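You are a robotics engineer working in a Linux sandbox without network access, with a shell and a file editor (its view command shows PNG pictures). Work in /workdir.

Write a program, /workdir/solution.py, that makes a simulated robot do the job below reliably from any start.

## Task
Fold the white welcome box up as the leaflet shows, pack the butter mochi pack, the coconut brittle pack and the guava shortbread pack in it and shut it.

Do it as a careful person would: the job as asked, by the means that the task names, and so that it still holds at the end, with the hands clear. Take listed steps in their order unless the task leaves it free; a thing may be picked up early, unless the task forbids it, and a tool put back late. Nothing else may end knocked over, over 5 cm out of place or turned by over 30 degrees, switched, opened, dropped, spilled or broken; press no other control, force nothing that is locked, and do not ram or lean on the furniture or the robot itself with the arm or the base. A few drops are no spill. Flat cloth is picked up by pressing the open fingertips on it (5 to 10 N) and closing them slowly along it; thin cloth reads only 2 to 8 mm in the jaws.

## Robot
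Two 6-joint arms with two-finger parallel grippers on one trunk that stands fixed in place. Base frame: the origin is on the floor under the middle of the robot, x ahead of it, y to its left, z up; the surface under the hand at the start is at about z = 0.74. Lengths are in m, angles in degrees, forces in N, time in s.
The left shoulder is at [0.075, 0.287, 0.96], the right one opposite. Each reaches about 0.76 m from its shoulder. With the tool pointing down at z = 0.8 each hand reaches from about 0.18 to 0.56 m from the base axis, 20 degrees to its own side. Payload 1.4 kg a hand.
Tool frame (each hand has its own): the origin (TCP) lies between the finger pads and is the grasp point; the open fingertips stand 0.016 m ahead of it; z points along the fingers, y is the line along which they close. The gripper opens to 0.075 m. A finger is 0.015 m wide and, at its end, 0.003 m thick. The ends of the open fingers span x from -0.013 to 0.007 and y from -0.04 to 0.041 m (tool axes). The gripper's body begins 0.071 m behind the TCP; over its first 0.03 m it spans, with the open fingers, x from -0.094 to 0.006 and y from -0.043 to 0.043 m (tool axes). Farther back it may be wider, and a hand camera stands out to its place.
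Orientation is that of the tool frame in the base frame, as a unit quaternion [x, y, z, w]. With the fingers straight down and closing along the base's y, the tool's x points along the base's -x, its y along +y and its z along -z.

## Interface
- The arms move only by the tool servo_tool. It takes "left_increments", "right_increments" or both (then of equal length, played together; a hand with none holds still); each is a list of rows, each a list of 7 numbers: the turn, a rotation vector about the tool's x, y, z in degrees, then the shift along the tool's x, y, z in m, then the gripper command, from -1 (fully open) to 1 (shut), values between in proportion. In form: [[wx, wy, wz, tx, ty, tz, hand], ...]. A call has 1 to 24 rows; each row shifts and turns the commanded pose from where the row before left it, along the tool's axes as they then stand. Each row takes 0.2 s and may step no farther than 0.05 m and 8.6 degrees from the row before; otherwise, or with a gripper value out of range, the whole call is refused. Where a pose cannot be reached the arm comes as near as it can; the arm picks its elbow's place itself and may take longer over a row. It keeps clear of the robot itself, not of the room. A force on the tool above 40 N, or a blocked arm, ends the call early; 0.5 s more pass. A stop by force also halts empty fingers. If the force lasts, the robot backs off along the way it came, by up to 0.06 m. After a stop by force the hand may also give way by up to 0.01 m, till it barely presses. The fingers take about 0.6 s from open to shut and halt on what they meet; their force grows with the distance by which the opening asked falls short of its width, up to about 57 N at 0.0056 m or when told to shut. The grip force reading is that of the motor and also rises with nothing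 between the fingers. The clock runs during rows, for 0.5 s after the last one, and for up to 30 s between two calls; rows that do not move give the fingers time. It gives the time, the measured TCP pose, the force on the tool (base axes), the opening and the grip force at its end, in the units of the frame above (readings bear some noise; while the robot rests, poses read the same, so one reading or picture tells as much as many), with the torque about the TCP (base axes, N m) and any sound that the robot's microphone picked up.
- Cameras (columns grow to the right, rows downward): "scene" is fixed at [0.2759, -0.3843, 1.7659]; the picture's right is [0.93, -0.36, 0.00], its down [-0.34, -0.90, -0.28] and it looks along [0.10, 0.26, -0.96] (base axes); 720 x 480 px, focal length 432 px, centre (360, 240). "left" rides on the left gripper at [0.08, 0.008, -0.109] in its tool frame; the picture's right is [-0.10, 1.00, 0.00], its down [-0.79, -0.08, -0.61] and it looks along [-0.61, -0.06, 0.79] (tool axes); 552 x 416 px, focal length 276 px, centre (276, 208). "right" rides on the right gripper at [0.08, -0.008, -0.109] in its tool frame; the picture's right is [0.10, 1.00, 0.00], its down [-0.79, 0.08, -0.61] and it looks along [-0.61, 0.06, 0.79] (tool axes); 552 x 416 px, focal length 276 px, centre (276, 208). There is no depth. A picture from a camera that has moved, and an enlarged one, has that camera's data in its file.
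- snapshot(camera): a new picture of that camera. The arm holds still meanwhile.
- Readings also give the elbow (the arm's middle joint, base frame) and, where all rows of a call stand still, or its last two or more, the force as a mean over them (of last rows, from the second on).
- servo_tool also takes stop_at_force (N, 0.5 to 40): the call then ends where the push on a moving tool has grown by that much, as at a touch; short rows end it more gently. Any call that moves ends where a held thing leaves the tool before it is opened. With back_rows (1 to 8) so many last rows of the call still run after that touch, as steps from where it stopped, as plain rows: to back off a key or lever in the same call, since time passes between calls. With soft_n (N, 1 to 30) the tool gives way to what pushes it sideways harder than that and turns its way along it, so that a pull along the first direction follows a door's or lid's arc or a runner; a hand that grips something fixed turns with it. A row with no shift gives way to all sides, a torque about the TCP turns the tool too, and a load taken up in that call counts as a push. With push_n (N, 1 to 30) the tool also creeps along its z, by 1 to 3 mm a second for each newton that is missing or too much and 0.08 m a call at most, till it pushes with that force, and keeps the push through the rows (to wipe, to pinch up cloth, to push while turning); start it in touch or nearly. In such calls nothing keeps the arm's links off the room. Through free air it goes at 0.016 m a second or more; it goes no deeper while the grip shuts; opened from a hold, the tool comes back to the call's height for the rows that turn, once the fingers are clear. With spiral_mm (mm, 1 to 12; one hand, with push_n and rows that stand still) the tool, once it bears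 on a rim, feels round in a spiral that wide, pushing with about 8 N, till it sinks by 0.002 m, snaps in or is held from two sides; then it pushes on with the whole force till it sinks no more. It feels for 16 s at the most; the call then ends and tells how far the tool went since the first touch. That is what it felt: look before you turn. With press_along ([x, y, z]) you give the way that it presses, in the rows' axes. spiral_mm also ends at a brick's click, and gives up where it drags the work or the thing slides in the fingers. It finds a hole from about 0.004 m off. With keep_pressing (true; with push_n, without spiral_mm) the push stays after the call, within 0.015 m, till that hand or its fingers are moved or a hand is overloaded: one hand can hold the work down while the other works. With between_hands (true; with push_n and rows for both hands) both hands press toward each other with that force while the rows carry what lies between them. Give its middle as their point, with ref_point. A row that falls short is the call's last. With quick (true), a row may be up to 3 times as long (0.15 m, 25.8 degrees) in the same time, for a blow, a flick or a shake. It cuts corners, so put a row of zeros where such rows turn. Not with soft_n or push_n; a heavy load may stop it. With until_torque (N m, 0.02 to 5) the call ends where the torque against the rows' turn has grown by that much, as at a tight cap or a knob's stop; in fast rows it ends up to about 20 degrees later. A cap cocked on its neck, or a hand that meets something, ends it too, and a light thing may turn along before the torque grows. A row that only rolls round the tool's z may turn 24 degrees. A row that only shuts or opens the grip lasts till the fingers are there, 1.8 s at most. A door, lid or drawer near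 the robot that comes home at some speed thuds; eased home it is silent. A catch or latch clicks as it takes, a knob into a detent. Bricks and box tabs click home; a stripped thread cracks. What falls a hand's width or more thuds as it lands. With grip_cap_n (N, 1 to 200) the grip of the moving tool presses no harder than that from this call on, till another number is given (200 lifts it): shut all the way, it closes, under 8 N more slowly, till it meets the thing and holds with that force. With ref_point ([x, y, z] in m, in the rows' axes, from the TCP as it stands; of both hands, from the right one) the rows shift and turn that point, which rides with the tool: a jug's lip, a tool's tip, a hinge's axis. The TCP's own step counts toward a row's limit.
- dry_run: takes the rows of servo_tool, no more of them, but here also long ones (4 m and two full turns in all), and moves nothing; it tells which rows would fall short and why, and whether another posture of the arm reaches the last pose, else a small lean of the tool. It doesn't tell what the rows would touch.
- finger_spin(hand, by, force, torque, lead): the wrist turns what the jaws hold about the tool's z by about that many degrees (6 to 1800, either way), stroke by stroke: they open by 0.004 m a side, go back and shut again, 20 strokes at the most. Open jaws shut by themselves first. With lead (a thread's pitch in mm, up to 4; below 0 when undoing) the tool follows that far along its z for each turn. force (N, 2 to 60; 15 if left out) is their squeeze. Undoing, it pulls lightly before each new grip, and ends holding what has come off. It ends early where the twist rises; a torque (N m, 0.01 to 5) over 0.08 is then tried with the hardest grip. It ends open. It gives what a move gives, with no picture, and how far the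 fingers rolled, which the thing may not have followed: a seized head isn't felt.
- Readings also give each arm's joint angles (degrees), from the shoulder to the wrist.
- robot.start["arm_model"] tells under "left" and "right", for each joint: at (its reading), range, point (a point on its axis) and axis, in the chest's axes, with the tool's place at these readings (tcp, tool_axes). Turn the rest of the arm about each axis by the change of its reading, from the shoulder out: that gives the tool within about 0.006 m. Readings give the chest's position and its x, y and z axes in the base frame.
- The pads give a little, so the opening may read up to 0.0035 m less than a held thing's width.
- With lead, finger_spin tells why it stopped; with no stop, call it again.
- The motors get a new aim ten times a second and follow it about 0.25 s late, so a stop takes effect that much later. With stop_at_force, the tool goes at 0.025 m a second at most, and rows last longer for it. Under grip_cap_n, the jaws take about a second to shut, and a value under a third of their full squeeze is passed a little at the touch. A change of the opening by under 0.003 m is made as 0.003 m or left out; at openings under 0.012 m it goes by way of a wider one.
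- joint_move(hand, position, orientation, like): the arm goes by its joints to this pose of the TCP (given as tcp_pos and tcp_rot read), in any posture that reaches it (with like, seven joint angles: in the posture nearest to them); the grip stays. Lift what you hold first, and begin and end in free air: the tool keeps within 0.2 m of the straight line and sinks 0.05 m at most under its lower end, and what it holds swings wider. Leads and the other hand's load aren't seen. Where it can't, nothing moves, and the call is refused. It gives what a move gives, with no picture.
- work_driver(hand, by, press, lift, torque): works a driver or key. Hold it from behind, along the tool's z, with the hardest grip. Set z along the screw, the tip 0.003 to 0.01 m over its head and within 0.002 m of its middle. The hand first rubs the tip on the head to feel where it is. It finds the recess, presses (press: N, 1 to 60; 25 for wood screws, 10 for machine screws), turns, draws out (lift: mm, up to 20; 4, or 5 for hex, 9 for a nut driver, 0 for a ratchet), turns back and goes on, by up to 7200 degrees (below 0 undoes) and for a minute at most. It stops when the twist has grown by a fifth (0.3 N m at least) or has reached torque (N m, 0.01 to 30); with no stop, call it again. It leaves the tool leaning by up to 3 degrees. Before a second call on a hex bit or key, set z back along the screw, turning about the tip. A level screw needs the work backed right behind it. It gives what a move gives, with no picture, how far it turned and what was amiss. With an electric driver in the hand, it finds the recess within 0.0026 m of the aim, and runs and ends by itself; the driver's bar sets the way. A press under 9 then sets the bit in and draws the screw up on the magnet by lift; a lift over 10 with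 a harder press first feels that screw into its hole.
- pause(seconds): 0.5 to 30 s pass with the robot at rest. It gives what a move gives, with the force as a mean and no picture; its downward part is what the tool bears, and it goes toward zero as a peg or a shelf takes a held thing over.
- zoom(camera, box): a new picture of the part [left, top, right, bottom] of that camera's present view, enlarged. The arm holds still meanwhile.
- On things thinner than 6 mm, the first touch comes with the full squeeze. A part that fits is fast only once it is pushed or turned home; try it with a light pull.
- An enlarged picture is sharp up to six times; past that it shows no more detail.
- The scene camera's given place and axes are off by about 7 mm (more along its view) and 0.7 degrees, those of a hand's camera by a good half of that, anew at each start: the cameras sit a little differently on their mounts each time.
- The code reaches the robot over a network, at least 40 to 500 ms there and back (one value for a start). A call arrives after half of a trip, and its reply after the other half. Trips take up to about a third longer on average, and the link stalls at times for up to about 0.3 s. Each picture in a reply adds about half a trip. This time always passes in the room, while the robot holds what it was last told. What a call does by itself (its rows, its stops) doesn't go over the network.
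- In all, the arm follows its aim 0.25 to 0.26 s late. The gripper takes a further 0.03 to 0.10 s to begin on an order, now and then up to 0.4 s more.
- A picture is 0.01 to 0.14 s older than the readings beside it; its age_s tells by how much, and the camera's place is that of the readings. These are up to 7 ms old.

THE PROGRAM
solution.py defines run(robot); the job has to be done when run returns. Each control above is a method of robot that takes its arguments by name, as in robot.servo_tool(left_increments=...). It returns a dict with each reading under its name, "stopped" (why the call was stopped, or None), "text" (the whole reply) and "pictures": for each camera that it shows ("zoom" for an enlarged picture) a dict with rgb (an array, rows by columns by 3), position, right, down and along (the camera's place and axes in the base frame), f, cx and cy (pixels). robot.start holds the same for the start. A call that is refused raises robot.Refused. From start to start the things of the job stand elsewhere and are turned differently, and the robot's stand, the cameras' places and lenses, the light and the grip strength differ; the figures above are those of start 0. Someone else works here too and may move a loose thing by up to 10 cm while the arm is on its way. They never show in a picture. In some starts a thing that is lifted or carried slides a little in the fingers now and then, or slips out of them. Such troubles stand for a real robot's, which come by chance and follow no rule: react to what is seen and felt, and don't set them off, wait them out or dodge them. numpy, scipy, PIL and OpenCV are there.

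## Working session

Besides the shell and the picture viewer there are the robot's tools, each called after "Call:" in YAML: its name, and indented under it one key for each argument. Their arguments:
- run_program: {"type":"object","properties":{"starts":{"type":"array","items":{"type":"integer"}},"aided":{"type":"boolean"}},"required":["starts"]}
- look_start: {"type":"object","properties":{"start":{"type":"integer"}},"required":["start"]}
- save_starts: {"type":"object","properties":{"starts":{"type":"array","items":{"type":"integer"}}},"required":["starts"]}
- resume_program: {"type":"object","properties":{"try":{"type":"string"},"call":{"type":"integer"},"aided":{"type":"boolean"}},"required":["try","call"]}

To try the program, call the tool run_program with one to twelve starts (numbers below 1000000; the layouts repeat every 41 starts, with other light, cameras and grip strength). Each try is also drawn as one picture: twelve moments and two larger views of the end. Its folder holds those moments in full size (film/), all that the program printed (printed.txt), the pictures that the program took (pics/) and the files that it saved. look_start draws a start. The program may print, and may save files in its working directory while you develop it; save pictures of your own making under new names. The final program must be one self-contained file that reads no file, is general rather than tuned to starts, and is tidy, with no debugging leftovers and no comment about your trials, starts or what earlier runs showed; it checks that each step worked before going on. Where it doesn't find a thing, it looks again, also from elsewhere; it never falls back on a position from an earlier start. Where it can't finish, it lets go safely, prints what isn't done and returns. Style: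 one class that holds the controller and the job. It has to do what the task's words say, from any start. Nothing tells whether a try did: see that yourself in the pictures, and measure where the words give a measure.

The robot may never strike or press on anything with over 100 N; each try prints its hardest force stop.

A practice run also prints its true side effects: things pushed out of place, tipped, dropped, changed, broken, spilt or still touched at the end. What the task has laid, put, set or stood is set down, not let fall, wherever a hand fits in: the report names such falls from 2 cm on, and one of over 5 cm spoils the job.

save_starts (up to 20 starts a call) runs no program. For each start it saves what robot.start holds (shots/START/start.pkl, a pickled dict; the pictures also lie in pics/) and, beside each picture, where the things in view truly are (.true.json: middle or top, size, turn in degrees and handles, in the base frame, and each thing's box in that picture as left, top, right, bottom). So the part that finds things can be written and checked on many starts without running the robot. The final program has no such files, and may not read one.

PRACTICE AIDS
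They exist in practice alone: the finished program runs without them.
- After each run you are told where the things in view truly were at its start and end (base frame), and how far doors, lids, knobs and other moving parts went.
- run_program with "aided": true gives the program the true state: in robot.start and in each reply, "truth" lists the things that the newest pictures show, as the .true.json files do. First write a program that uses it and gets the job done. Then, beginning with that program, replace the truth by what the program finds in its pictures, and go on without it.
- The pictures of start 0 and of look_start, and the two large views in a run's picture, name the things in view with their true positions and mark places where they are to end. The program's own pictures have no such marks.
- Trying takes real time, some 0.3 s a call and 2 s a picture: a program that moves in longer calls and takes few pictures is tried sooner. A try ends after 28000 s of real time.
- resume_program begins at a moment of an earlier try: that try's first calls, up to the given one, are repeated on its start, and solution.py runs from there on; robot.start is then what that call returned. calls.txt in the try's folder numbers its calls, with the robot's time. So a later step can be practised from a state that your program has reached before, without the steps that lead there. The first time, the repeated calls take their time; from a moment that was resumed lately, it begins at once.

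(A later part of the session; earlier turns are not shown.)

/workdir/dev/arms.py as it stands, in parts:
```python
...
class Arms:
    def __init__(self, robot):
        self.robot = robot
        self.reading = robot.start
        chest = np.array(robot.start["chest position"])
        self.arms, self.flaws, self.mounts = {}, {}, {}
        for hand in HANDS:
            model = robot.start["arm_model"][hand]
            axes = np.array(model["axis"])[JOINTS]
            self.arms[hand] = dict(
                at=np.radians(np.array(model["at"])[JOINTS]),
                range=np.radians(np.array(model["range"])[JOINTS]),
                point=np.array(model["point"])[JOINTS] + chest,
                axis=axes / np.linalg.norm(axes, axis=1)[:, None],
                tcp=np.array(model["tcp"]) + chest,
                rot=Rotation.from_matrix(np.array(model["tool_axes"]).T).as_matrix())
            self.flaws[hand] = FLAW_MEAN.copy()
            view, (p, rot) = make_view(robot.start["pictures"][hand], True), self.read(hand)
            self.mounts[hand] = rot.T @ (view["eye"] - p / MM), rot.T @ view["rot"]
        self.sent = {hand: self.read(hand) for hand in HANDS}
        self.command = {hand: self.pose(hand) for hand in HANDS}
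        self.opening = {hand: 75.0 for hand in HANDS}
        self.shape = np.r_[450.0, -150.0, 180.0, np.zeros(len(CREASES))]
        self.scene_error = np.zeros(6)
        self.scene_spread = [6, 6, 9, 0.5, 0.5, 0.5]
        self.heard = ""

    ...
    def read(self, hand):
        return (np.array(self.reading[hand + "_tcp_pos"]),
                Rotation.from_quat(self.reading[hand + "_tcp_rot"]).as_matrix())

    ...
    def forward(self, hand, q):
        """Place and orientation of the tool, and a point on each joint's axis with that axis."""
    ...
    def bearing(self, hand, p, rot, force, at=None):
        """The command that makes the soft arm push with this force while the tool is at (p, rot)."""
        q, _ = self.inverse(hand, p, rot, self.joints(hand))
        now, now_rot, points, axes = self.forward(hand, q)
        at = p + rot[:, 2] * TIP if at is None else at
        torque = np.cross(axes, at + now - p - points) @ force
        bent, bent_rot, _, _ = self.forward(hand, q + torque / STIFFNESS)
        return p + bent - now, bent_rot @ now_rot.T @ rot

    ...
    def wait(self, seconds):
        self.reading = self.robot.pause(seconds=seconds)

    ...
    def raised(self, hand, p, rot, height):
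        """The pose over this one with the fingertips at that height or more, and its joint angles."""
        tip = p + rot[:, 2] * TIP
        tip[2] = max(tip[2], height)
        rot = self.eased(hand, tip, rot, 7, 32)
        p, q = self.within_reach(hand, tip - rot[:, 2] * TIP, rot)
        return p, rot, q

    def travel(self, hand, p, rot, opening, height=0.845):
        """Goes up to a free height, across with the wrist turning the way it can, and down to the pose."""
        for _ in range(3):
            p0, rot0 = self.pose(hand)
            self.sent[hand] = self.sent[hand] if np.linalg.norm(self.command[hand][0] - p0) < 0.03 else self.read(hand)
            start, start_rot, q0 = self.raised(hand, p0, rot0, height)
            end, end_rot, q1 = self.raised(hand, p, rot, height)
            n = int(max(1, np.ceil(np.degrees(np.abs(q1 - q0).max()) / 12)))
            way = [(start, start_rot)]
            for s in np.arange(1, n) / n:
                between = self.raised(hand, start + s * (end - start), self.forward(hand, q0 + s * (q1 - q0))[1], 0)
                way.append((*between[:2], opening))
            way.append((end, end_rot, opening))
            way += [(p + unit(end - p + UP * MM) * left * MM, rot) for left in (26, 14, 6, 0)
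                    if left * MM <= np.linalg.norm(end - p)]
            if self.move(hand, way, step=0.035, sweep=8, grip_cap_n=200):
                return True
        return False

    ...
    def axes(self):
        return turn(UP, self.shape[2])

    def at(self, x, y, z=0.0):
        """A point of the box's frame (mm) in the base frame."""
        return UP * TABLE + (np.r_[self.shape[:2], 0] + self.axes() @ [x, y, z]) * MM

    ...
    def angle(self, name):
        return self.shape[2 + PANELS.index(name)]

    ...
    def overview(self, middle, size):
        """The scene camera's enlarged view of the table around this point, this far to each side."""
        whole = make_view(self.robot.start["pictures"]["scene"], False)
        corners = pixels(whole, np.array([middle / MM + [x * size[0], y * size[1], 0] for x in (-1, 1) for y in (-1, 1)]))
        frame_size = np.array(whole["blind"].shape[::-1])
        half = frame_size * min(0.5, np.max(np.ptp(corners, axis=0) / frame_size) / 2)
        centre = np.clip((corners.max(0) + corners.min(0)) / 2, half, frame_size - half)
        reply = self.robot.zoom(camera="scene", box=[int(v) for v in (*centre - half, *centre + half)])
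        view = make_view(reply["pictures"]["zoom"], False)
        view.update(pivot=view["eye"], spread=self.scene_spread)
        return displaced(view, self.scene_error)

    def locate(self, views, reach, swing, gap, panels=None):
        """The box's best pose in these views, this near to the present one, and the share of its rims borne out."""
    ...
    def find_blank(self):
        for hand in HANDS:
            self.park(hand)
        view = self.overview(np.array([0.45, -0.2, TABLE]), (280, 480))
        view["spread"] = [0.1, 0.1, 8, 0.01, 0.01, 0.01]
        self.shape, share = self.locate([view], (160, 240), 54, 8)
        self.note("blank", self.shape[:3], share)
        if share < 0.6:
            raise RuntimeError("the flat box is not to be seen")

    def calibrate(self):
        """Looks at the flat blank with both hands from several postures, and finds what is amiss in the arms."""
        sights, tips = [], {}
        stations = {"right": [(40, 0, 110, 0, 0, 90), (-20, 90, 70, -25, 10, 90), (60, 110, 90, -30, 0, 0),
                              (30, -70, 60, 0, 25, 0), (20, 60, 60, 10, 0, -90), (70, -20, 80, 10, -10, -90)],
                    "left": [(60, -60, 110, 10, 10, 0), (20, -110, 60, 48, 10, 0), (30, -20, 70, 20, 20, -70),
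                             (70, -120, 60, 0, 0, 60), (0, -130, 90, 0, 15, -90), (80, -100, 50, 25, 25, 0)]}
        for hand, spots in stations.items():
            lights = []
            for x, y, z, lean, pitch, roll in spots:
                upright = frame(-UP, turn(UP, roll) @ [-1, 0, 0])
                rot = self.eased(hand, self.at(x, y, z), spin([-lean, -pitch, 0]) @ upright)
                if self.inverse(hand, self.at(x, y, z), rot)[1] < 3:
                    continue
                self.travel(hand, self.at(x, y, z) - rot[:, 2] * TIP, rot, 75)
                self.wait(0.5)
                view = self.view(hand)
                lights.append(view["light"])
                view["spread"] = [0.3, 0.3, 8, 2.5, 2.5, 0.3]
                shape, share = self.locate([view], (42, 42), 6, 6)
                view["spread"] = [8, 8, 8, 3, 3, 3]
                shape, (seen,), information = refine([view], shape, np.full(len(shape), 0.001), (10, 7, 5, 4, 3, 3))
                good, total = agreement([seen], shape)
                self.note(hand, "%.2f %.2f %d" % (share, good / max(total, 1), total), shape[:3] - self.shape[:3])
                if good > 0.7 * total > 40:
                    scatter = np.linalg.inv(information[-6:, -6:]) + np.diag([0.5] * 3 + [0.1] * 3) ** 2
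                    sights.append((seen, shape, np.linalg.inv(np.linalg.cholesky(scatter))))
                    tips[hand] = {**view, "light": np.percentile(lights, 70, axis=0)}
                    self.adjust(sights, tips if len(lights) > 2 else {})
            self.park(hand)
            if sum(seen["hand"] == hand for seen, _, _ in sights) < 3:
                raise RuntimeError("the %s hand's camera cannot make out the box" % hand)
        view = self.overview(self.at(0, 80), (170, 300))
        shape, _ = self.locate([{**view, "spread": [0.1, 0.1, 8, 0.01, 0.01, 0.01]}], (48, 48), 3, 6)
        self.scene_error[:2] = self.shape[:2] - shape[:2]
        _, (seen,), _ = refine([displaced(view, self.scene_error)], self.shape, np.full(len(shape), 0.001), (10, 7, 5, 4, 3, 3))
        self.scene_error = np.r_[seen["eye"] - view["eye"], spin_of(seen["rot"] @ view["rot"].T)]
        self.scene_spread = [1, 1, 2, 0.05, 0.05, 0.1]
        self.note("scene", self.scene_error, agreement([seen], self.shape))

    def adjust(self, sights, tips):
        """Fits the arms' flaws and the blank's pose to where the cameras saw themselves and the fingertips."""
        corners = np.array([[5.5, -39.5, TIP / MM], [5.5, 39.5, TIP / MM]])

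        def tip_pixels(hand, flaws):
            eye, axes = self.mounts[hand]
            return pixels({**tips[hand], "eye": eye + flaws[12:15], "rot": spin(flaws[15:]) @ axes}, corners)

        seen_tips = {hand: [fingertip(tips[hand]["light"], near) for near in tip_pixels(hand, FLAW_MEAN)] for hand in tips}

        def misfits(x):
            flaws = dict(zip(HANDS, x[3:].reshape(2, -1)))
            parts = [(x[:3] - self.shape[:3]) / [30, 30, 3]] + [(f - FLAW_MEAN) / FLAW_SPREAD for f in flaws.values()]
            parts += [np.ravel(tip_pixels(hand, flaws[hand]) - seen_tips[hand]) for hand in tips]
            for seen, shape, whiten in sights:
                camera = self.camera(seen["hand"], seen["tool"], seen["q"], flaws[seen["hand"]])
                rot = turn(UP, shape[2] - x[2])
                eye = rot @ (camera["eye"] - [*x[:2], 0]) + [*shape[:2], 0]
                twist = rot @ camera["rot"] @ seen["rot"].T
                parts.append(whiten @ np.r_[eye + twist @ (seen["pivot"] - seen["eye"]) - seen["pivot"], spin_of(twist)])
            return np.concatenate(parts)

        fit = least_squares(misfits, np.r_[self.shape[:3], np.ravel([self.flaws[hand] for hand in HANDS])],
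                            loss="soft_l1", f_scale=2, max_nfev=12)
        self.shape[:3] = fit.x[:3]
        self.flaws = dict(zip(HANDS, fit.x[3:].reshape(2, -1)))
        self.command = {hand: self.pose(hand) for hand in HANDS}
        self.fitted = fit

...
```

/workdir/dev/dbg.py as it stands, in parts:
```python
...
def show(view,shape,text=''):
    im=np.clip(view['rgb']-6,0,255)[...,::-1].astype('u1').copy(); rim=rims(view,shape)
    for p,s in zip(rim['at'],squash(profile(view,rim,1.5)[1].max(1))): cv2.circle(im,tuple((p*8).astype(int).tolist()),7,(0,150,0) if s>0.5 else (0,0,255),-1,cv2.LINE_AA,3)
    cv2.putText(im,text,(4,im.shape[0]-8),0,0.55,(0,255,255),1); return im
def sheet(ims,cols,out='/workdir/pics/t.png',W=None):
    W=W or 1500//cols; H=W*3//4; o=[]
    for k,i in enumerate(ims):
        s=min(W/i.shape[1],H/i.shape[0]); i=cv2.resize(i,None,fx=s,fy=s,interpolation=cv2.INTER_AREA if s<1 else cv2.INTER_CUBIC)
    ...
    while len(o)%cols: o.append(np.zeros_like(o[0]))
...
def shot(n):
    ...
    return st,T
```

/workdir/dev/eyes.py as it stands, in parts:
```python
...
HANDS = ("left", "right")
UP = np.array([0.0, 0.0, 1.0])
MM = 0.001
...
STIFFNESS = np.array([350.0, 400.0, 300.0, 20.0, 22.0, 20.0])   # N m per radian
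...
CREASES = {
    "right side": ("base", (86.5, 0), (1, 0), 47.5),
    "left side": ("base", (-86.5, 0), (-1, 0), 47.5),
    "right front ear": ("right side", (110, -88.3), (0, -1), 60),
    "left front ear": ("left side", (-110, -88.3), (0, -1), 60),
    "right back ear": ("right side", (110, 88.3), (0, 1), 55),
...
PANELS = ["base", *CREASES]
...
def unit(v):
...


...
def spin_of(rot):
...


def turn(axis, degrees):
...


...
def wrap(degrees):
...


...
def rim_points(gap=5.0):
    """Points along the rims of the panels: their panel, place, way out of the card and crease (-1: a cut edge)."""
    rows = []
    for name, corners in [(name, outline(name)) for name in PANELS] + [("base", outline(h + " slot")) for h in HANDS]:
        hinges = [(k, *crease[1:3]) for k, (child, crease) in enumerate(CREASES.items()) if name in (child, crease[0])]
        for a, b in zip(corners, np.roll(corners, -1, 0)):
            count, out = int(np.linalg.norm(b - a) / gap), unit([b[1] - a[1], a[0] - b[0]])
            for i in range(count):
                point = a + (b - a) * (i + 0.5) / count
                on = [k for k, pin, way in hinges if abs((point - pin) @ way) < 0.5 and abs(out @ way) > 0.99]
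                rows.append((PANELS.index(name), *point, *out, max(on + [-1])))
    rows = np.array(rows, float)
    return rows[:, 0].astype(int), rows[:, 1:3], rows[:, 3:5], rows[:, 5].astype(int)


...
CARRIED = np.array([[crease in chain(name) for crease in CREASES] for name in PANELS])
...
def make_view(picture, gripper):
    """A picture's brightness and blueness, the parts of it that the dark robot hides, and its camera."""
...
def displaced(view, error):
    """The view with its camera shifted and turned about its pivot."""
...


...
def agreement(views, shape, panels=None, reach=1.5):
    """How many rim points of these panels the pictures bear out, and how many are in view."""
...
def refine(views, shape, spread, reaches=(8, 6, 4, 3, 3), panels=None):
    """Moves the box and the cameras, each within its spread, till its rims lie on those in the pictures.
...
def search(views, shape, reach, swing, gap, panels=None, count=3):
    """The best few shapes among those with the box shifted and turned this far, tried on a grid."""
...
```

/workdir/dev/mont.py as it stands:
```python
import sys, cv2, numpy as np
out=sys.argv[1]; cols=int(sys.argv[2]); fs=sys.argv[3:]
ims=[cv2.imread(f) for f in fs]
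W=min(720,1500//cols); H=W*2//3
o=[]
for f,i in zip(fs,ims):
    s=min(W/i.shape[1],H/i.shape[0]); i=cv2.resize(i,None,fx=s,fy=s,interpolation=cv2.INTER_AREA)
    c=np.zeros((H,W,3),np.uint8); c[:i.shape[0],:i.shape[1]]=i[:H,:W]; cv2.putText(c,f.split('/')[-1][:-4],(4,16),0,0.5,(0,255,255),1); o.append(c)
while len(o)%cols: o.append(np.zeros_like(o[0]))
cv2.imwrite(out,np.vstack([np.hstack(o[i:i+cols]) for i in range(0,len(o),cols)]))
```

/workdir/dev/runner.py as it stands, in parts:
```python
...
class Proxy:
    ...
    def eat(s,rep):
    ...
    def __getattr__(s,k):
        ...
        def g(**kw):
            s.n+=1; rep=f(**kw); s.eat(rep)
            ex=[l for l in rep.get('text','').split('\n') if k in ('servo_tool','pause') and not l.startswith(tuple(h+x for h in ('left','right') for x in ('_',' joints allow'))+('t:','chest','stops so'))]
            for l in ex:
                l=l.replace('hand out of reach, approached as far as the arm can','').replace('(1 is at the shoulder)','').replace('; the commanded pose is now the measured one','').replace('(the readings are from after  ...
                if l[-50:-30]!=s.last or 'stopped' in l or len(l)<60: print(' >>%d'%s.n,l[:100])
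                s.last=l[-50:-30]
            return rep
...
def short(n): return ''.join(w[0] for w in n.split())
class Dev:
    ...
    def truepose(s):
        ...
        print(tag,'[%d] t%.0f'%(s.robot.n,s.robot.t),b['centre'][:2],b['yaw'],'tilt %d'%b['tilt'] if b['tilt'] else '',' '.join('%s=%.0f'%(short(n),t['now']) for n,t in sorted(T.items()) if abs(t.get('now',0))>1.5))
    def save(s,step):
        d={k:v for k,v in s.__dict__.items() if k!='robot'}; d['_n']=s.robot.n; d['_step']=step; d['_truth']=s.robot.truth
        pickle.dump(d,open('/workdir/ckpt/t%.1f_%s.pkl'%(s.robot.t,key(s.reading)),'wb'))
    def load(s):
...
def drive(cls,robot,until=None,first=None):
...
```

View /workdir/pics/t.png

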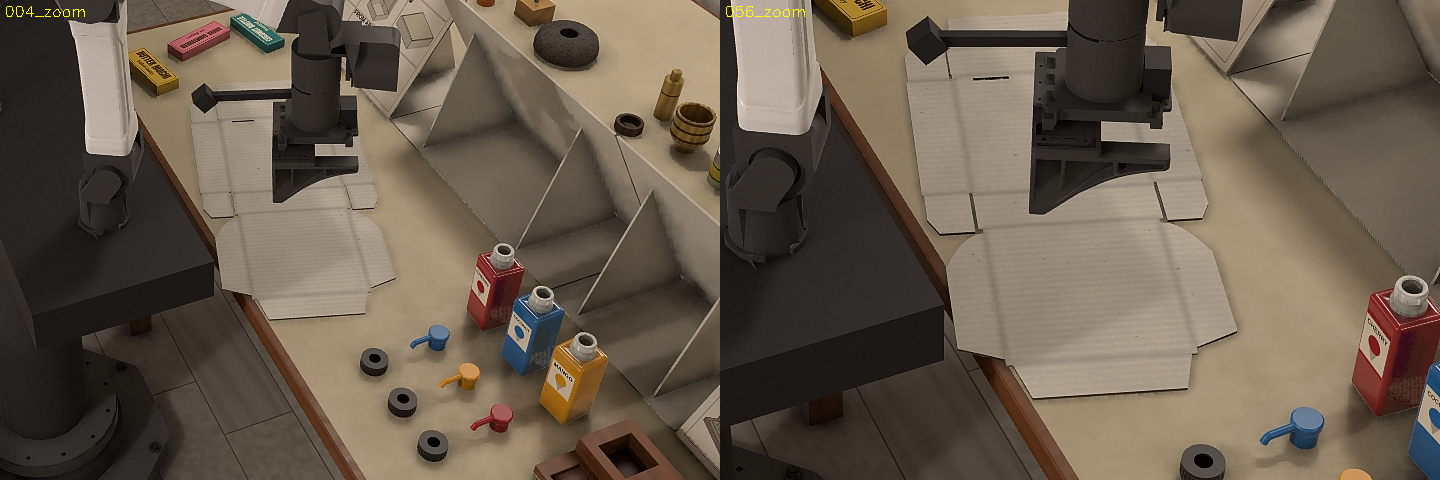

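```bash
cd /workdir; cp dev/arms.py dev/arms_v1.py; python - <<'EOF'
import re
s=open('/workdir/dev/eyes.py').read()
s=s.replace("rows.append((PANELS.index(name), *point, *out, max(on + [-1])))","rows.append((PANELS.index(name), *point + 0.35 * out, *out, max(on + [-1])))")
open('/workdir/dev/eyes.py','w').write(s)
s=open('/workdir/dev/arms.py').read()
s=s.replace("""        self.scene_error = np.zeros(6)
        self.scene_spread = [6, 6, 9, 0.5, 0.5, 0.5]
""","")
s=s.replace("""        view.update(pivot=view["eye"], spread=self.scene_spread)
        return displaced(view, self.scene_error)
""","""        return {**view, "pivot": view["eye"], "spread": [0.1, 0.1, 8, 0.01, 0.01, 0.01]}
""")
s=s.replace("""        view["spread"] = [0.1, 0.1, 8, 0.01, 0.01, 0.01]
""","")
i=s.index("        view = self.overview(self.at(0, 80)"); k=s.index("    def adjust(")
s=s[:i]+"\n"+s[k:]
s=s.replace("bent, bent_rot, _, _ = self.forward(hand, q + torque / STIFFNESS)","bent, bent_rot, _, _ = self.forward(hand, q + torque * (1 / STIFFNESS + np.radians(self.flaws[hand][6:12])))")
i=s.index("        stations = {"); k=s.index("        for hand, spots in stations.items():")
s=s[:i]+'''        stations = {"right": [(40, 0, 110, 0, 0, 90), (0, -40, 60, 0, 0, 45), (60, -40, 170, -35, -20, 45),
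                              (120, 200, 110, -35, 0, 45), (120, 40, 60, 0, 25, -45), (0, -40, 60, 20, 0, -45),
                              (60, -60, 110, -30, -15, -90), (120, 160, 60, -15, 25, -90)],
                    "left": [(60, -60, 110, 10, 10, 0), (120, -20, 110, -15, -15, 0), (170, -60, 60, 45, 25, 45),
                             (0, -40, 60, 45, -20, 45), (-40, -80, 60, -15, 25, 45), (170, -200, 170, -20, 25, 0),
                             (0, -200, 110, 45, 0, -90), (120, -40, 150, -15, 25, -90)]}
'''+s[k:]
s=s.replace("""                self.wait(0.5)
                view = self.view(hand)""","""                view = self.view(hand)""")
s=s.replace("""            way += [(p + unit(end - p + UP * MM) * left * MM, rot) for left in (26, 14, 6, 0)
                    if left * MM <= np.linalg.norm(end - p)]
""","""            way += [(p + unit(end - p + UP * MM) * min(left * MM, np.linalg.norm(end - p)), rot) for left in (26, 14, 6, 0)]
""")
s=s.replace("""    def calibrate(self):""",'''    def fit(self, view, loose):
        """The box's shape in this view and the share of its rims borne out; the loose creases may be at any angle."""
        known = ~CARRIED[:, [list(CREASES).index(name) for name in loose]].any(1)
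        spread = np.r_[10, 10, 4, np.where(self.shape[3:] > 5, 4, 0.7)]
        best = -np.inf, 0, self.shape
        for reach, swing, gap in ((0, 0, 0), (30, 10, 5), (128, 36, 8)):
            for shape in search([view], self.shape, (reach, reach), swing, gap, known) if reach else [self.shape]:
                shape, seen, _ = refine([view], shape, spread, panels=known)
                good, total = agreement(seen, shape, known)
                if good - 0.4 * total > best[0]:
                    best = good - 0.4 * total, good / (total + 8), shape
            if best[1] > 0.62:
                break
        _, share, shape = best
        for name in loose:
            k, merits = 2 + PANELS.index(name), []
            known |= CARRIED[:, k - 3] & ~CARRIED[:, [list(CREASES).index(n) for n in loose[loose.index(name) + 1:]]].any(1)
            for shape[k] in range(0, 180, 4):
                good, total = agreement([view], shape, known, 2.5)
                merits.append(good - 0.4 * total)
            shape[k], spread[k] = 4 * np.argmax(merits), 4
        if loose:
            shape, _, _ = refine([view], shape, spread, (4, 3, 3))
        return shape, share

    def look(self, hand, *loose):
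        view = self.view(hand)
        self.shape, share = self.fit(view, loose)

    def approach(self, hand, target, opening, height=0.845):
        """Goes over the pose that target() gives, looks at the box from there, and goes down to where it then is."""
        for _ in range(4):
            p, rot = target()[:2]
            self.travel(hand, *self.raised(hand, p, rot, height)[:2], opening, height)
            self.look(hand)
            if np.linalg.norm(target()[0] - p) < 20 * MM:
                break
        self.travel(hand, *target()[:2], opening, height)

    def calibrate(self):''')
open('/workdir/dev/arms.py','w').write(s)
s=open('/workdir/dev/runner.py').read()
s=s.replace("    def save(s,step):",'''    cheat=True
    def trueshape(s):
        sh=s.shape.copy(); sh[:3]=s.truepose()
        for k,n in enumerate(CREASES):
            if n in s.robot.truth: sh[3+k]=s.true(n)
        return sh
    def fit(s,view,loose,*a,**k):
        prior=s.shape.copy(); out=super().fit(view,loose,*a,**k); shape,share=out[:2]
        if 'box' not in s.robot.truth: true=None; print('  look %.2f'%share,shape.round(),end=';')
        else:
            if s.cheat: s.robot.snapshot(camera='scene')
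            true=s.trueshape(); d=shape-true; d[2]=wrap(d[2])
            print('  L%s %.2f (%.0f,%.0f,%.1f)'%(view.get('hand','s')[0],share,*d[:3]),*['%s=%.0f%+.0f'%(short(n),true[3+k],d[3+k]) for k,n in enumerate(CREASES) if abs(d[3+k])>5 or n in loose],end=';')
            if s.cheat:
                if np.abs(d[:3]).max()>9: shape[:3]=true[:3]
                shape[3:]=np.where(np.abs(d[3:])>5,true[3:],shape[3:])
        small={k:v for k,v in view.items() if k not in('light','blue','blind','rgb')}
        pickle.dump(dict(view=small,rgb=view['raw'],prior=prior,loose=loose,true=true,found=shape.copy()),open('look%04d.pkl'%s.robot.n,'wb'))
        return out
    def view(s,hand):
        v=super().view(hand); v['raw']=s.robot.picture; return v
    def save(s,step):''')
s=s.replace("""            s.n+=1; rep=f(**kw); s.eat(rep)
""","""            s.n+=1; rep=f(**kw); s.eat(rep)
            for pic in rep.get('pictures',{}).values(): s.picture=np.array(pic['rgb'],'u1')
""")
s=s.replace("not in('light','blue','blind','rgb')}","not in('light','blue','blind','rgb','raw')}")
open('/workdir/dev/runner.py','w').write(s)
EOF
cat > solution.py <<'EOF'
import sys; sys.path.insert(0,'/workdir/dev')
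from arms import *; from runner import *
class J(Dev,Arms):
    def note(s,*w):
        if w[0] in HANDS: print(w[0][0],w[1][5:],end='; ')
    def steps(s): return [s.find_blank,s.calibrate]
def run(robot):
    j=drive(J,robot); print('pose err',j.shape[:3]-j.truepose(),'rms %.1f'%np.sqrt((j.fitted.fun[39:]**2).mean()))
EOF
```

```text
(no output)
```

Call:
run_program:
  starts: [5,6,2,0]
  aided: true

```text
start 5: the program ran to its end; ended at 98 s after 39 calls; force stops 0; side effects: none; picture: runs/078_start5/film.png
truly, at the start (base frame, m): white welcome box middle [0.519, -0.19, 0.741], turned 170.0 degrees; butter mochi pack middle [0.431, 0.134, 0.751], turned 91.0 degrees; white welcome box inside top [0.519, -0.191, 0.743], turned 170.0 degrees; coconut brittle pack middle [0.577, 0.183, 0.749], turned -99.0 degrees; guava shortbread pack middle [0.583, 0.083, 0.75], turned -98.0 degrees; white welcome box right side middle [0.41, -0.171, 0.741], turned to 0.0 degrees (shut 90.0, open 0.0); white welcome box right front ear middle [0.43, -0.056, 0.741], turned to -0.0 degrees (shut 90.0, open 0.0); white welcome box inner wall middle [0.547, -0.022, 0.741], turned to 0.0 degrees (shut 90.0, open 0.0); white welcome box right back ear middle [0.391, -0.285, 0.741], turned to 0.0 degrees (shut 90.0, open 0.0); white welcome box wall top middle [0.543, -0.049, 0.741], turned to -0.0 degrees (shut 90.0, open 0.0); white welcome box front wall middle [0.538, -0.076, 0.741], turned to -0.0 degrees (shut 90.0, open 0.0); white welcome box back wall middle [0.5, -0.304, 0.741], turned to -0.0 degrees (shut 90.0, open 0.0); white welcome box right lid wing middle [0.382, -0.399, 0.741], turned to 0.0 degrees (shut 90.0, open 0.0);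 white welcome box left front ear middle [0.648, -0.092, 0.741], turned to -0.0 degrees (shut 90.0, open 0.0)
truly, at the end (base frame, m): white welcome box middle [0.519, -0.19, 0.741], turned 170.0 degrees; butter mochi pack middle [0.431, 0.134, 0.751], turned 91.0 degrees; white welcome box inside top [0.519, -0.191, 0.743], turned 170.0 degrees; coconut brittle pack middle [0.577, 0.183, 0.749], turned -99.0 degrees; guava shortbread pack middle [0.583, 0.083, 0.75], turned -98.0 degrees; white welcome box right lid wing middle [0.382, -0.399, 0.741], turned to 0.0 degrees (shut 90.0, open 0.0); white welcome box right back ear middle [0.391, -0.285, 0.741], turned to 0.0 degrees (shut 90.0, open 0.0); white welcome box lid middle [0.482, -0.413, 0.741], turned to 0.0 degrees (shut 90.0, open 0.0); white welcome box lid flap middle [0.464, -0.517, 0.741], turned to 0.0 degrees (shut 90.0, open 0.0); white welcome box back wall middle [0.5, -0.304, 0.741], turned to -0.0 degrees (shut 90.0, open 0.0); white welcome box right side middle [0.41, -0.171, 0.741], turned to 0.0 degrees (shut 90.0, open 0.0); white welcome box left lid wing middle [0.58, -0.433, 0.741], turned to 0.0 degrees (shut 90.0, open 0.0); white welcome box left back ear middle [0.609, -0.322, 0.741], turned to 0.0 degrees (shut 90.0, open 0.0); red syrup bottle middle [0.61, -0.615, 0.803], turned -94.0 degrees
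truly, parts that move: white welcome box right side turns from 90 (shut) to 0 (open) degrees: 0 at the start, 0 to 0 on the way, 0 at the end; white welcome box right front ear turns from 90 (shut) to 0 (open) degrees: -0 at the start, -0 to -0 on the way, -0 at the end; white welcome box inner wall turns from 90 (shut) to 0 (open) degrees: 0 at the start, 0 to 0 on the way, 0 at the end; white welcome box right back ear turns from 90 (shut) to 0 (open) degrees: 0 at the start, 0 to 0 on the way, 0 at the end; white welcome box wall top turns from 90 (shut) to 0 (open) degrees: -0 at the start, -0 to -0 on the way, -0 at the end; white welcome box front wall turns from 90 (shut) to 0 (open) degrees: -0 at the start, -0 to -0 on the way, -0 at the end; white welcome box back wall turns from 90 (shut) to 0 (open) degrees: -0 at the start, -0 to -0 on the way, -0 at the end; white welcome box right lid wing turns from 90 (shut) to 0 (open) degrees: 0 at the start, 0 to 0 on the way, 0 at the end
== find_blank [4] t10 [0.519, -0.19] 170.0  
r 0.94 169; r 0.94 160; r 0.93 140; r 0.90 159; r 0.86 231; r 0.94 167; r 0.95 177; r 0.92 139; l 0.91 187; l 0.87 187; l 0.84 103; l 0.90 133; l 0.94 214; l 0.92 169; == calibrate [39] t98 [0.519, -0.19] 170.0  
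pose err [-4.4  1.8  1. ] rms 1.1

start 6: the program ran to its end; ended at 102 s after 40 calls; force stops 0; side effects: none; picture: runs/078_start6/film.png
truly, at the start (base frame, m): white welcome box middle [0.404, -0.141, 0.741], turned 162.0 degrees; butter mochi pack middle [0.291, 0.138, 0.751], turned -169.0 degrees; white welcome box inside top [0.403, -0.143, 0.743], turned 162.0 degrees; coconut brittle pack middle [0.516, 0.181, 0.749], turned 11.0 degrees; guava shortbread pack middle [0.406, 0.194, 0.75], turned 109.0 degrees; white welcome box right side middle [0.298, -0.108, 0.741], turned to 0.0 degrees (shut 90.0, open 0.0); white welcome box right back ear middle [0.263, -0.217, 0.741], turned to 0.0 degrees (shut 90.0, open 0.0); white welcome box right front ear middle [0.334, 0.004, 0.741], turned to -0.0 degrees (shut 90.0, open 0.0); white welcome box back wall middle [0.368, -0.252, 0.741], turned to -0.0 degrees (shut 90.0, open 0.0); white welcome box front wall middle [0.439, -0.031, 0.741], turned to -0.0 degrees (shut 90.0, open 0.0); white welcome box inner wall middle [0.455, 0.021, 0.741], turned to 0.0 degrees (shut 90.0, open 0.0); white welcome box wall top middle [0.447, -0.005, 0.741], turned to -0.0 degrees (shut 90.0, open 0.0); white welcome box left side middle [0.509, -0.175, 0.741], turned to 0.0 degrees (shut 90.0, open 0.0); white welcome box right lid wing middle [0.238, -0.329, 0.741], turned to 0.0 degrees (shut 90.0, open 0.0); white welcome box left back ear middle [0.474, -0.285, 0.741], turned to 0.0 degrees (shut 90.0, open 0.0); white welcome box lid middle [0.335, -0.357, 0.741], turned to 0.0 degrees (shut 90.0, open 0.0)
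truly, at the end (base frame, m): white welcome box middle [0.404, -0.141, 0.741], turned 162.0 degrees; butter mochi pack middle [0.291, 0.138, 0.751], turned -169.0 degrees; white welcome box inside top [0.403, -0.143, 0.743], turned 162.0 degrees; coconut brittle pack middle [0.516, 0.181, 0.749], turned 11.0 degrees; guava shortbread pack middle [0.406, 0.194, 0.75], turned 109.0 degrees; white welcome box lid flap middle [0.303, -0.458, 0.741], turned to 0.0 degrees (shut 90.0, open 0.0); white welcome box right lid wing middle [0.238, -0.329, 0.741], turned to 0.0 degrees (shut 90.0, open 0.0); white welcome box lid middle [0.335, -0.357, 0.741], turned to 0.0 degrees (shut 90.0, open 0.0); white welcome box left lid wing middle [0.43, -0.39, 0.741], turned to 0.0 degrees (shut 90.0, open 0.0); white welcome box right back ear middle [0.263, -0.217, 0.741], turned to 0.0 degrees (shut 90.0, open 0.0); white welcome box back wall middle [0.368, -0.252, 0.741], turned to -0.0 degrees (shut 90.0, open 0.0); red syrup bottle middle [0.51, -0.565, 0.803], turned -94.0 degrees; white welcome box left back ear middle [0.474, -0.285, 0.741], turned to 0.0 degrees (shut 90.0, open 0.0); blue syrup bottle middle [0.51, -0.647, 0.803], turned -87.0 degrees; white welcome box right side middle [0.298, -0.108, 0.741], turned to 0.0 degrees (shut 90.0, open 0.0); white welcome box left side middle [0.509, -0.175, 0.741], turned to 0.0 degrees (shut 90.0, open 0.0)
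truly, parts that move: white welcome box right side turns from 90 (shut) to 0 (open) degrees: 0 at the start, 0 to 0 on the way, 0 at the end; white welcome box right back ear turns from 90 (shut) to 0 (open) degrees: 0 at the start, 0 to 0 on the way, 0 at the end; white welcome box right front ear turns from 90 (shut) to 0 (open) degrees: -0 at the start, -0 to -0 on the way, -0 at the end; white welcome box back wall turns from 90 (shut) to 0 (open) degrees: -0 at the start, -0 to -0 on the way, -0 at the end; white welcome box front wall turns from 90 (shut) to 0 (open) degrees: -0 at the start, -0 to -0 on the way, -0 at the end; white welcome box inner wall turns from 90 (shut) to 0 (open) degrees: 0 at the start, 0 to 0 on the way, 0 at the end; white welcome box wall top turns from 90 (shut) to 0 (open) degrees: -0 at the start, -0 to -0 on the way, -0 at the end; white welcome box left side turns from 90 (shut) to 0 (open) degrees: 0 at the start, 0 to 0 on the way, 0 at the end
== find_blank [4] t10 [0.404, -0.141] 162.0  
r 0.95 170; r 0.95 165; r 0.95 129; r 0.91 150; r 0.91 224; r 0.95 152; r 0.96 169; l 0.93 187; l 0.96 187; l 0.92 157; l 0.94 134; l 0.92 130; l 0.92 142; l 0.95 188; l 0.94 183; == calibrate [40] t102 [0.404, -0.141] 162.0  
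pose err [1.8 2.1 0.7] rms 0.9

start 2: the program ran to its end; ended at 121 s after 41 calls; force stops 0; side effects: none; picture: runs/078_start2/film.png
truly, at the start (base frame, m): white welcome box middle [0.478, -0.1, 0.741], turned 169.0 degrees; butter mochi pack middle [0.445, 0.218, 0.751], turned -91.0 degrees; white welcome box inside top [0.478, -0.102, 0.743], turned 169.0 degrees; coconut brittle pack middle [0.611, 0.229, 0.749], turned -109.0 degrees; guava shortbread pack middle [0.529, 0.146, 0.75], turned -87.0 degrees; white welcome box right side middle [0.369, -0.078, 0.741], turned to 0.0 degrees (shut 90.0, open 0.0); white welcome box right back ear middle [0.347, -0.191, 0.741], turned to 0.0 degrees (shut 90.0, open 0.0); white welcome box right front ear middle [0.392, 0.037, 0.741], turned to -0.0 degrees (shut 90.0, open 0.0); white welcome box back wall middle [0.455, -0.213, 0.741], turned to -0.0 degrees (shut 90.0, open 0.0); white welcome box front wall middle [0.501, 0.014, 0.741], turned to -0.0 degrees (shut 90.0, open 0.0); white welcome box right lid wing middle [0.334, -0.305, 0.741], turned to 0.0 degrees (shut 90.0, open 0.0); white welcome box wall top middle [0.506, 0.041, 0.741], turned to -0.0 degrees (shut 90.0, open 0.0); white welcome box inner wall middle [0.511, 0.067, 0.741], turned to 0.0 degrees (shut 90.0, open 0.0); white welcome box lid middle [0.434, -0.322, 0.741], turned to 0.0 degrees (shut 90.0, open 0.0); white welcome box left side middle [0.587, -0.121, 0.741], turned to 0.0 degrees (shut 90.0, open 0.0); white welcome box left back ear middle [0.564, -0.234, 0.741], turned to 0.0 degrees (shut 90.0, open 0.0)
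truly, at the end (base frame, m): white welcome box middle [0.478, -0.1, 0.741], turned 169.0 degrees; butter mochi pack middle [0.445, 0.218, 0.751], turned -91.0 degrees; white welcome box inside top [0.478, -0.102, 0.743], turned 169.0 degrees; coconut brittle pack middle [0.611, 0.229, 0.749], turned -109.0 degrees; guava shortbread pack middle [0.529, 0.146, 0.75], turned -87.0 degrees; white welcome box right lid wing middle [0.334, -0.305, 0.741], turned to 0.0 degrees (shut 90.0, open 0.0); white welcome box lid flap middle [0.413, -0.426, 0.741], turned to 0.0 degrees (shut 90.0, open 0.0); white welcome box lid middle [0.434, -0.322, 0.741], turned to 0.0 degrees (shut 90.0, open 0.0); white welcome box right back ear middle [0.347, -0.191, 0.741], turned to 0.0 degrees (shut 90.0, open 0.0); white welcome box back wall middle [0.455, -0.213, 0.741], turned to -0.0 degrees (shut 90.0, open 0.0); white welcome box left lid wing middle [0.532, -0.345, 0.741], turned to 0.0 degrees (shut 90.0, open 0.0); red syrup bottle middle [0.61, -0.565, 0.803], turned -94.0 degrees; white welcome box right side middle [0.369, -0.078, 0.741], turned to 0.0 degrees (shut 90.0, open 0.0); white welcome box left back ear middle [0.564, -0.234, 0.741], turned to 0.0 degrees (shut 90.0, open 0.0)
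truly, parts that move: white welcome box right side turns from 90 (shut) to 0 (open) degrees: 0 at the start, 0 to 0 on the way, 0 at the end; white welcome box right back ear turns from 90 (shut) to 0 (open) degrees: 0 at the start, 0 to 0 on the way, 0 at the end; white welcome box right front ear turns from 90 (shut) to 0 (open) degrees: -0 at the start, -0 to -0 on the way, -0 at the end; white welcome box back wall turns from 90 (shut) to 0 (open) degrees: -0 at the start, -0 to -0 on the way, -0 at the end; white welcome box front wall turns from 90 (shut) to 0 (open) degrees: -0 at the start, -0 to -0 on the way, -0 at the end; white welcome box right lid wing turns from 90 (shut) to 0 (open) degrees: 0 at the start, 0 to 0 on the way, 0 at the end; white welcome box wall top turns from 90 (shut) to 0 (open) degrees: -0 at the start, -0 to -0 on the way, -0 at the end; white welcome box inner wall turns from 90 (shut) to 0 (open) degrees: 0 at the start, 0 to 0 on the way, 0 at the end
== find_blank [4] t11 [0.478, -0.1] 169.0  
r 0.34 158; r 0.91 164; r 0.90 141; r 0.84 141; r 0.84 201; r 0.92 153; r 0.93 175; r 0.91 125; l 0.89 185; l 0.90 209; l 0.84 173; l 0.95 121; l 0.87 118; l 0.86 139; l 0.92 204; l 0.90 169; == calibrate [41] t120 [0.478, -0.1] 169.0  
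pose err [ 2.8 -2.1 -0.2] rms 0.7

start 0: the program ran to its end; ended at 97 s after 37 calls; force stops 0; side effects: none; picture: runs/078_start0/film.png
truly, at the start (base frame, m): white welcome box middle [0.503, -0.211, 0.741], turned 170.0 degrees; butter mochi pack middle [0.438, 0.161, 0.751], turned 90.0 degrees; white welcome box inside top [0.503, -0.213, 0.743], turned 170.0 degrees; coconut brittle pack middle [0.566, 0.03, 0.749], turned -109.0 degrees; guava shortbread pack middle [0.418, 0.014, 0.75], turned 0.0 degrees; white welcome box right side middle [0.394, -0.192, 0.741], turned to 0.0 degrees (shut 90.0, open 0.0); white welcome box right back ear middle [0.374, -0.306, 0.741], turned to 0.0 degrees (shut 90.0, open 0.0); white welcome box right front ear middle [0.414, -0.076, 0.741], turned to -0.0 degrees (shut 90.0, open 0.0); white welcome box back wall middle [0.483, -0.325, 0.741], turned to -0.0 degrees (shut 90.0, open 0.0); white welcome box right lid wing middle [0.364, -0.42, 0.741], turned to 0.0 degrees (shut 90.0, open 0.0); white welcome box front wall middle [0.523, -0.097, 0.741], turned to -0.0 degrees (shut 90.0, open 0.0); white welcome box wall top middle [0.527, -0.07, 0.741], turned to -0.0 degrees (shut 90.0, open 0.0); white welcome box inner wall middle [0.532, -0.043, 0.741], turned to 0.0 degrees (shut 90.0, open 0.0); white welcome box lid middle [0.464, -0.434, 0.741], turned to 0.0 degrees (shut 90.0, open 0.0); white welcome box left side middle [0.612, -0.23, 0.741], turned to 0.0 degrees (shut 90.0, open 0.0); white welcome box left back ear middle [0.592, -0.343, 0.741], turned to 0.0 degrees (shut 90.0, open 0.0)
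truly, at the end (base frame, m): white welcome box middle [0.503, -0.211, 0.741], turned 170.0 degrees; butter mochi pack middle [0.438, 0.161, 0.751], turned 90.0 degrees; white welcome box inside top [0.503, -0.213, 0.743], turned 170.0 degrees; coconut brittle pack middle [0.566, 0.03, 0.749], turned -109.0 degrees; guava shortbread pack middle [0.418, 0.014, 0.75], turned 0.0 degrees; white welcome box right lid wing middle [0.364, -0.42, 0.741], turned to 0.0 degrees (shut 90.0, open 0.0); white welcome box right back ear middle [0.374, -0.306, 0.741], turned to 0.0 degrees (shut 90.0, open 0.0); white welcome box lid middle [0.464, -0.434, 0.741], turned to 0.0 degrees (shut 90.0, open 0.0); white welcome box lid flap middle [0.446, -0.538, 0.741], turned to 0.0 degrees (shut 90.0, open 0.0); white welcome box back wall middle [0.483, -0.325, 0.741], turned to -0.0 degrees (shut 90.0, open 0.0); white welcome box right side middle [0.394, -0.192, 0.741], turned to 0.0 degrees (shut 90.0, open 0.0); white welcome box left lid wing middle [0.563, -0.454, 0.741], turned to 0.0 degrees (shut 90.0, open 0.0); white welcome box left back ear middle [0.592, -0.343, 0.741], turned to 0.0 degrees (shut 90.0, open 0.0); white welcome box right front ear middle [0.414, -0.076, 0.741], turned to -0.0 degrees (shut 90.0, open 0.0)
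truly, parts that move: white welcome box right side turns from 90 (shut) to 0 (open) degrees: 0 at the start, 0 to 0 on the way, 0 at the end; white welcome box right back ear turns from 90 (shut) to 0 (open) degrees: 0 at the start, 0 to 0 on the way, 0 at the end; white welcome box right front ear turns from 90 (shut) to 0 (open) degrees: -0 at the start, -0 to -0 on the way, -0 at the end; white welcome box back wall turns from 90 (shut) to 0 (open) degrees: -0 at the start, -0 to -0 on the way, -0 at the end; white welcome box right lid wing turns from 90 (shut) to 0 (open) degrees: 0 at the start, 0 to 0 on the way, 0 at the end; white welcome box front wall turns from 90 (shut) to 0 (open) degrees: -0 at the start, -0 to -0 on the way, -0 at the end; white welcome box wall top turns from 90 (shut) to 0 (open) degrees: -0 at the start, -0 to -0 on the way, -0 at the end; white welcome box inner wall turns from 90 (shut) to 0 (open) degrees: 0 at the start, 0 to 0 on the way, 0 at the end
== find_blank [4] t11 [0.503, -0.211] 170.0  
r 0.93 159; r 0.94 167; r 0.92 142; r 0.88 163; r 0.87 219; r 0.93 177; r 0.95 159; r 0.92 134; l 0.54 162; l 0.72 258; l 0.52 167; l 0.64 139; l 0.49 197; l 0.54 129; FAIL the left hand's camera cannot make out the box
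 [37] t97 [0.503, -0.211] 170.0  
pose err [-10.2   9.7   0.9] rms 1.6
```

```bash
cd /workdir; python dev/mont.py pics/t.png 3 $(ls runs/078_start0/pics/*left.png | tail -6)
```

```text
(no output)
```

View /workdir/pics/t.png

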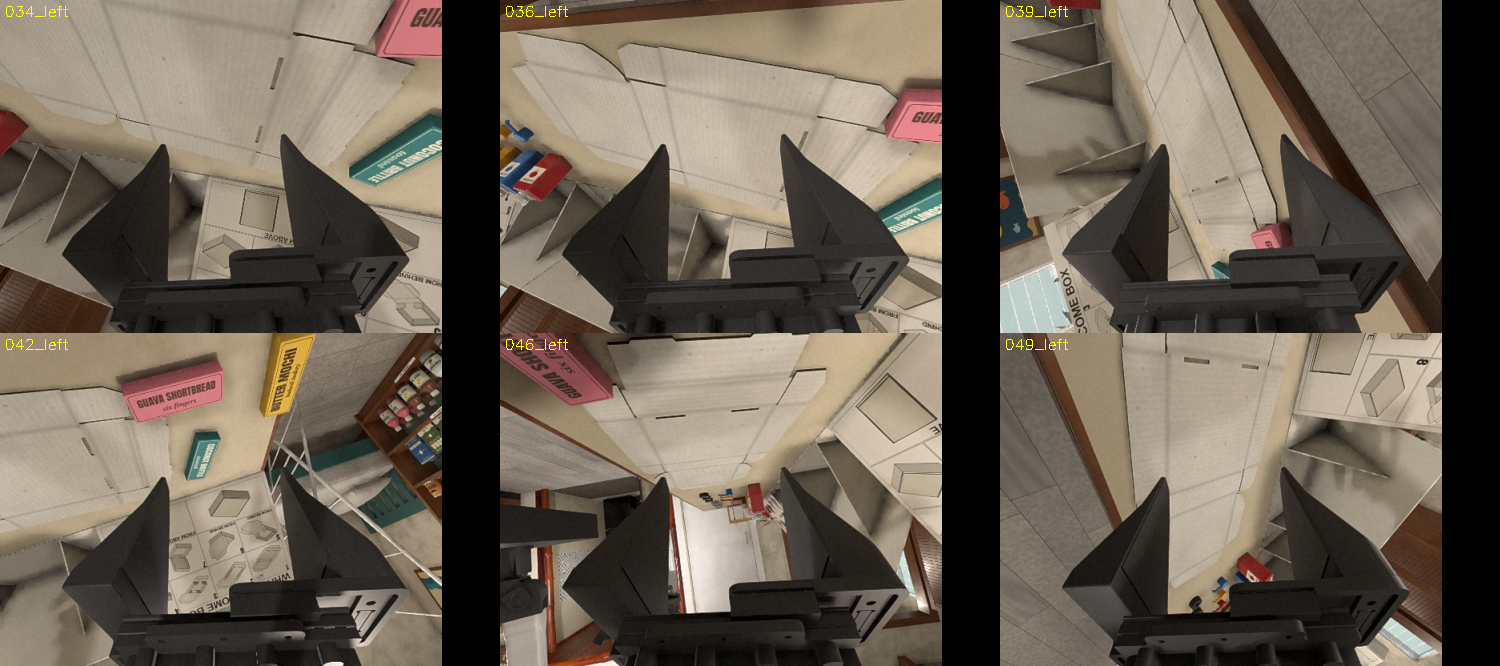

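```bash
cd /workdir; cat >> dev/dbg.py <<'EOF'
def loadpic(f):
    p=json.load(open(f[:-4]+'.json')); p['rgb']=cv2.imread(f)[...,::-1]; return p
EOF
cat > dev/t_first.py <<'EOF'
import sys,glob; sys.path.insert(0,'/workdir/dev')
from dbg import *
from arms import *
class R: pass
r=R(); r.start=shot(0)[0]; j=Arms(r); j.shape[:3]=503,-211,170
ims=[]
for f in sorted(glob.glob('/workdir/runs/078_start0/pics/*left.png'))[1:]:
    v=make_view(loadpic(f),True); eye,axes=j.mounts['left']; v['pivot']=v['eye']-v['rot']@axes.T@eye
    best=(-1e9,)
    t=time.time()
    for a in (-4,0,4):
      for b in (-4,0,4):
        w=displaced(v,np.r_[0,0,0,a,b,0]); w['spread']=[.3,.3,8,2.5,2.5,.3]
        shape,share=j.locate([w],(60,60),9,6)
        w['spread']=[8,8,8,3,3,3]; shape,(seen,),_=refine([w],shape,np.full(17,.001),(10,7,5,4,3,3)); g,tt=agreement([seen],shape)
        print('%.2f'%(g/tt),end=' ')
        if g-.4*tt>best[0]: best=(g-.4*tt,shape,seen)
    _,shape,seen=best; rot=turn(UP,170-shape[2])
    print(rot@(seen['pivot']-[*shape[:2],0])+[503,-211,0]-v['pivot'],spin_of(rot@seen['rot']@v['rot'].T),time.time()-t)
    ims.append(show(seen,shape))
sheet(ims,3)
EOF
python dev/t_first.py
```

```text
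0.88 0.60 0.56 0.88 0.93 0.35 0.88 0.51 0.52 [ 0.2 -5.5  0.9] [-0.6 -2.   0.9] 1.6837971210479736
0.95 0.61 0.60 0.95 0.95 0.66 0.89 0.54 0.75 [-2.3 -7.2 -2.2] [-0.6 -2.3  0.6] 1.8106095790863037
0.89 0.89 0.65 0.89 0.74 0.56 0.74 0.58 0.53 [-2.   0.3  5.7] [-1.  -2.1  0.6] 1.700685977935791
0.21 0.89 0.53 0.89 0.32 0.59 0.72 0.63 0.46 [-1.  -7.6 -1. ] [-1.4 -2.6  0.2] 1.5513100624084473
0.44 0.93 0.51 0.93 0.93 0.90 0.65 0.74 0.58 [-4.5 -5.3  1.9] [ 0.2 -1.9  0.3] 2.071108102798462
0.43 0.93 0.55 0.93 0.93 0.57 0.82 0.65 0.60 [-8.5 -8.  -1.1] [-1.2 -1.3  0.2] 1.7541570663452148
```

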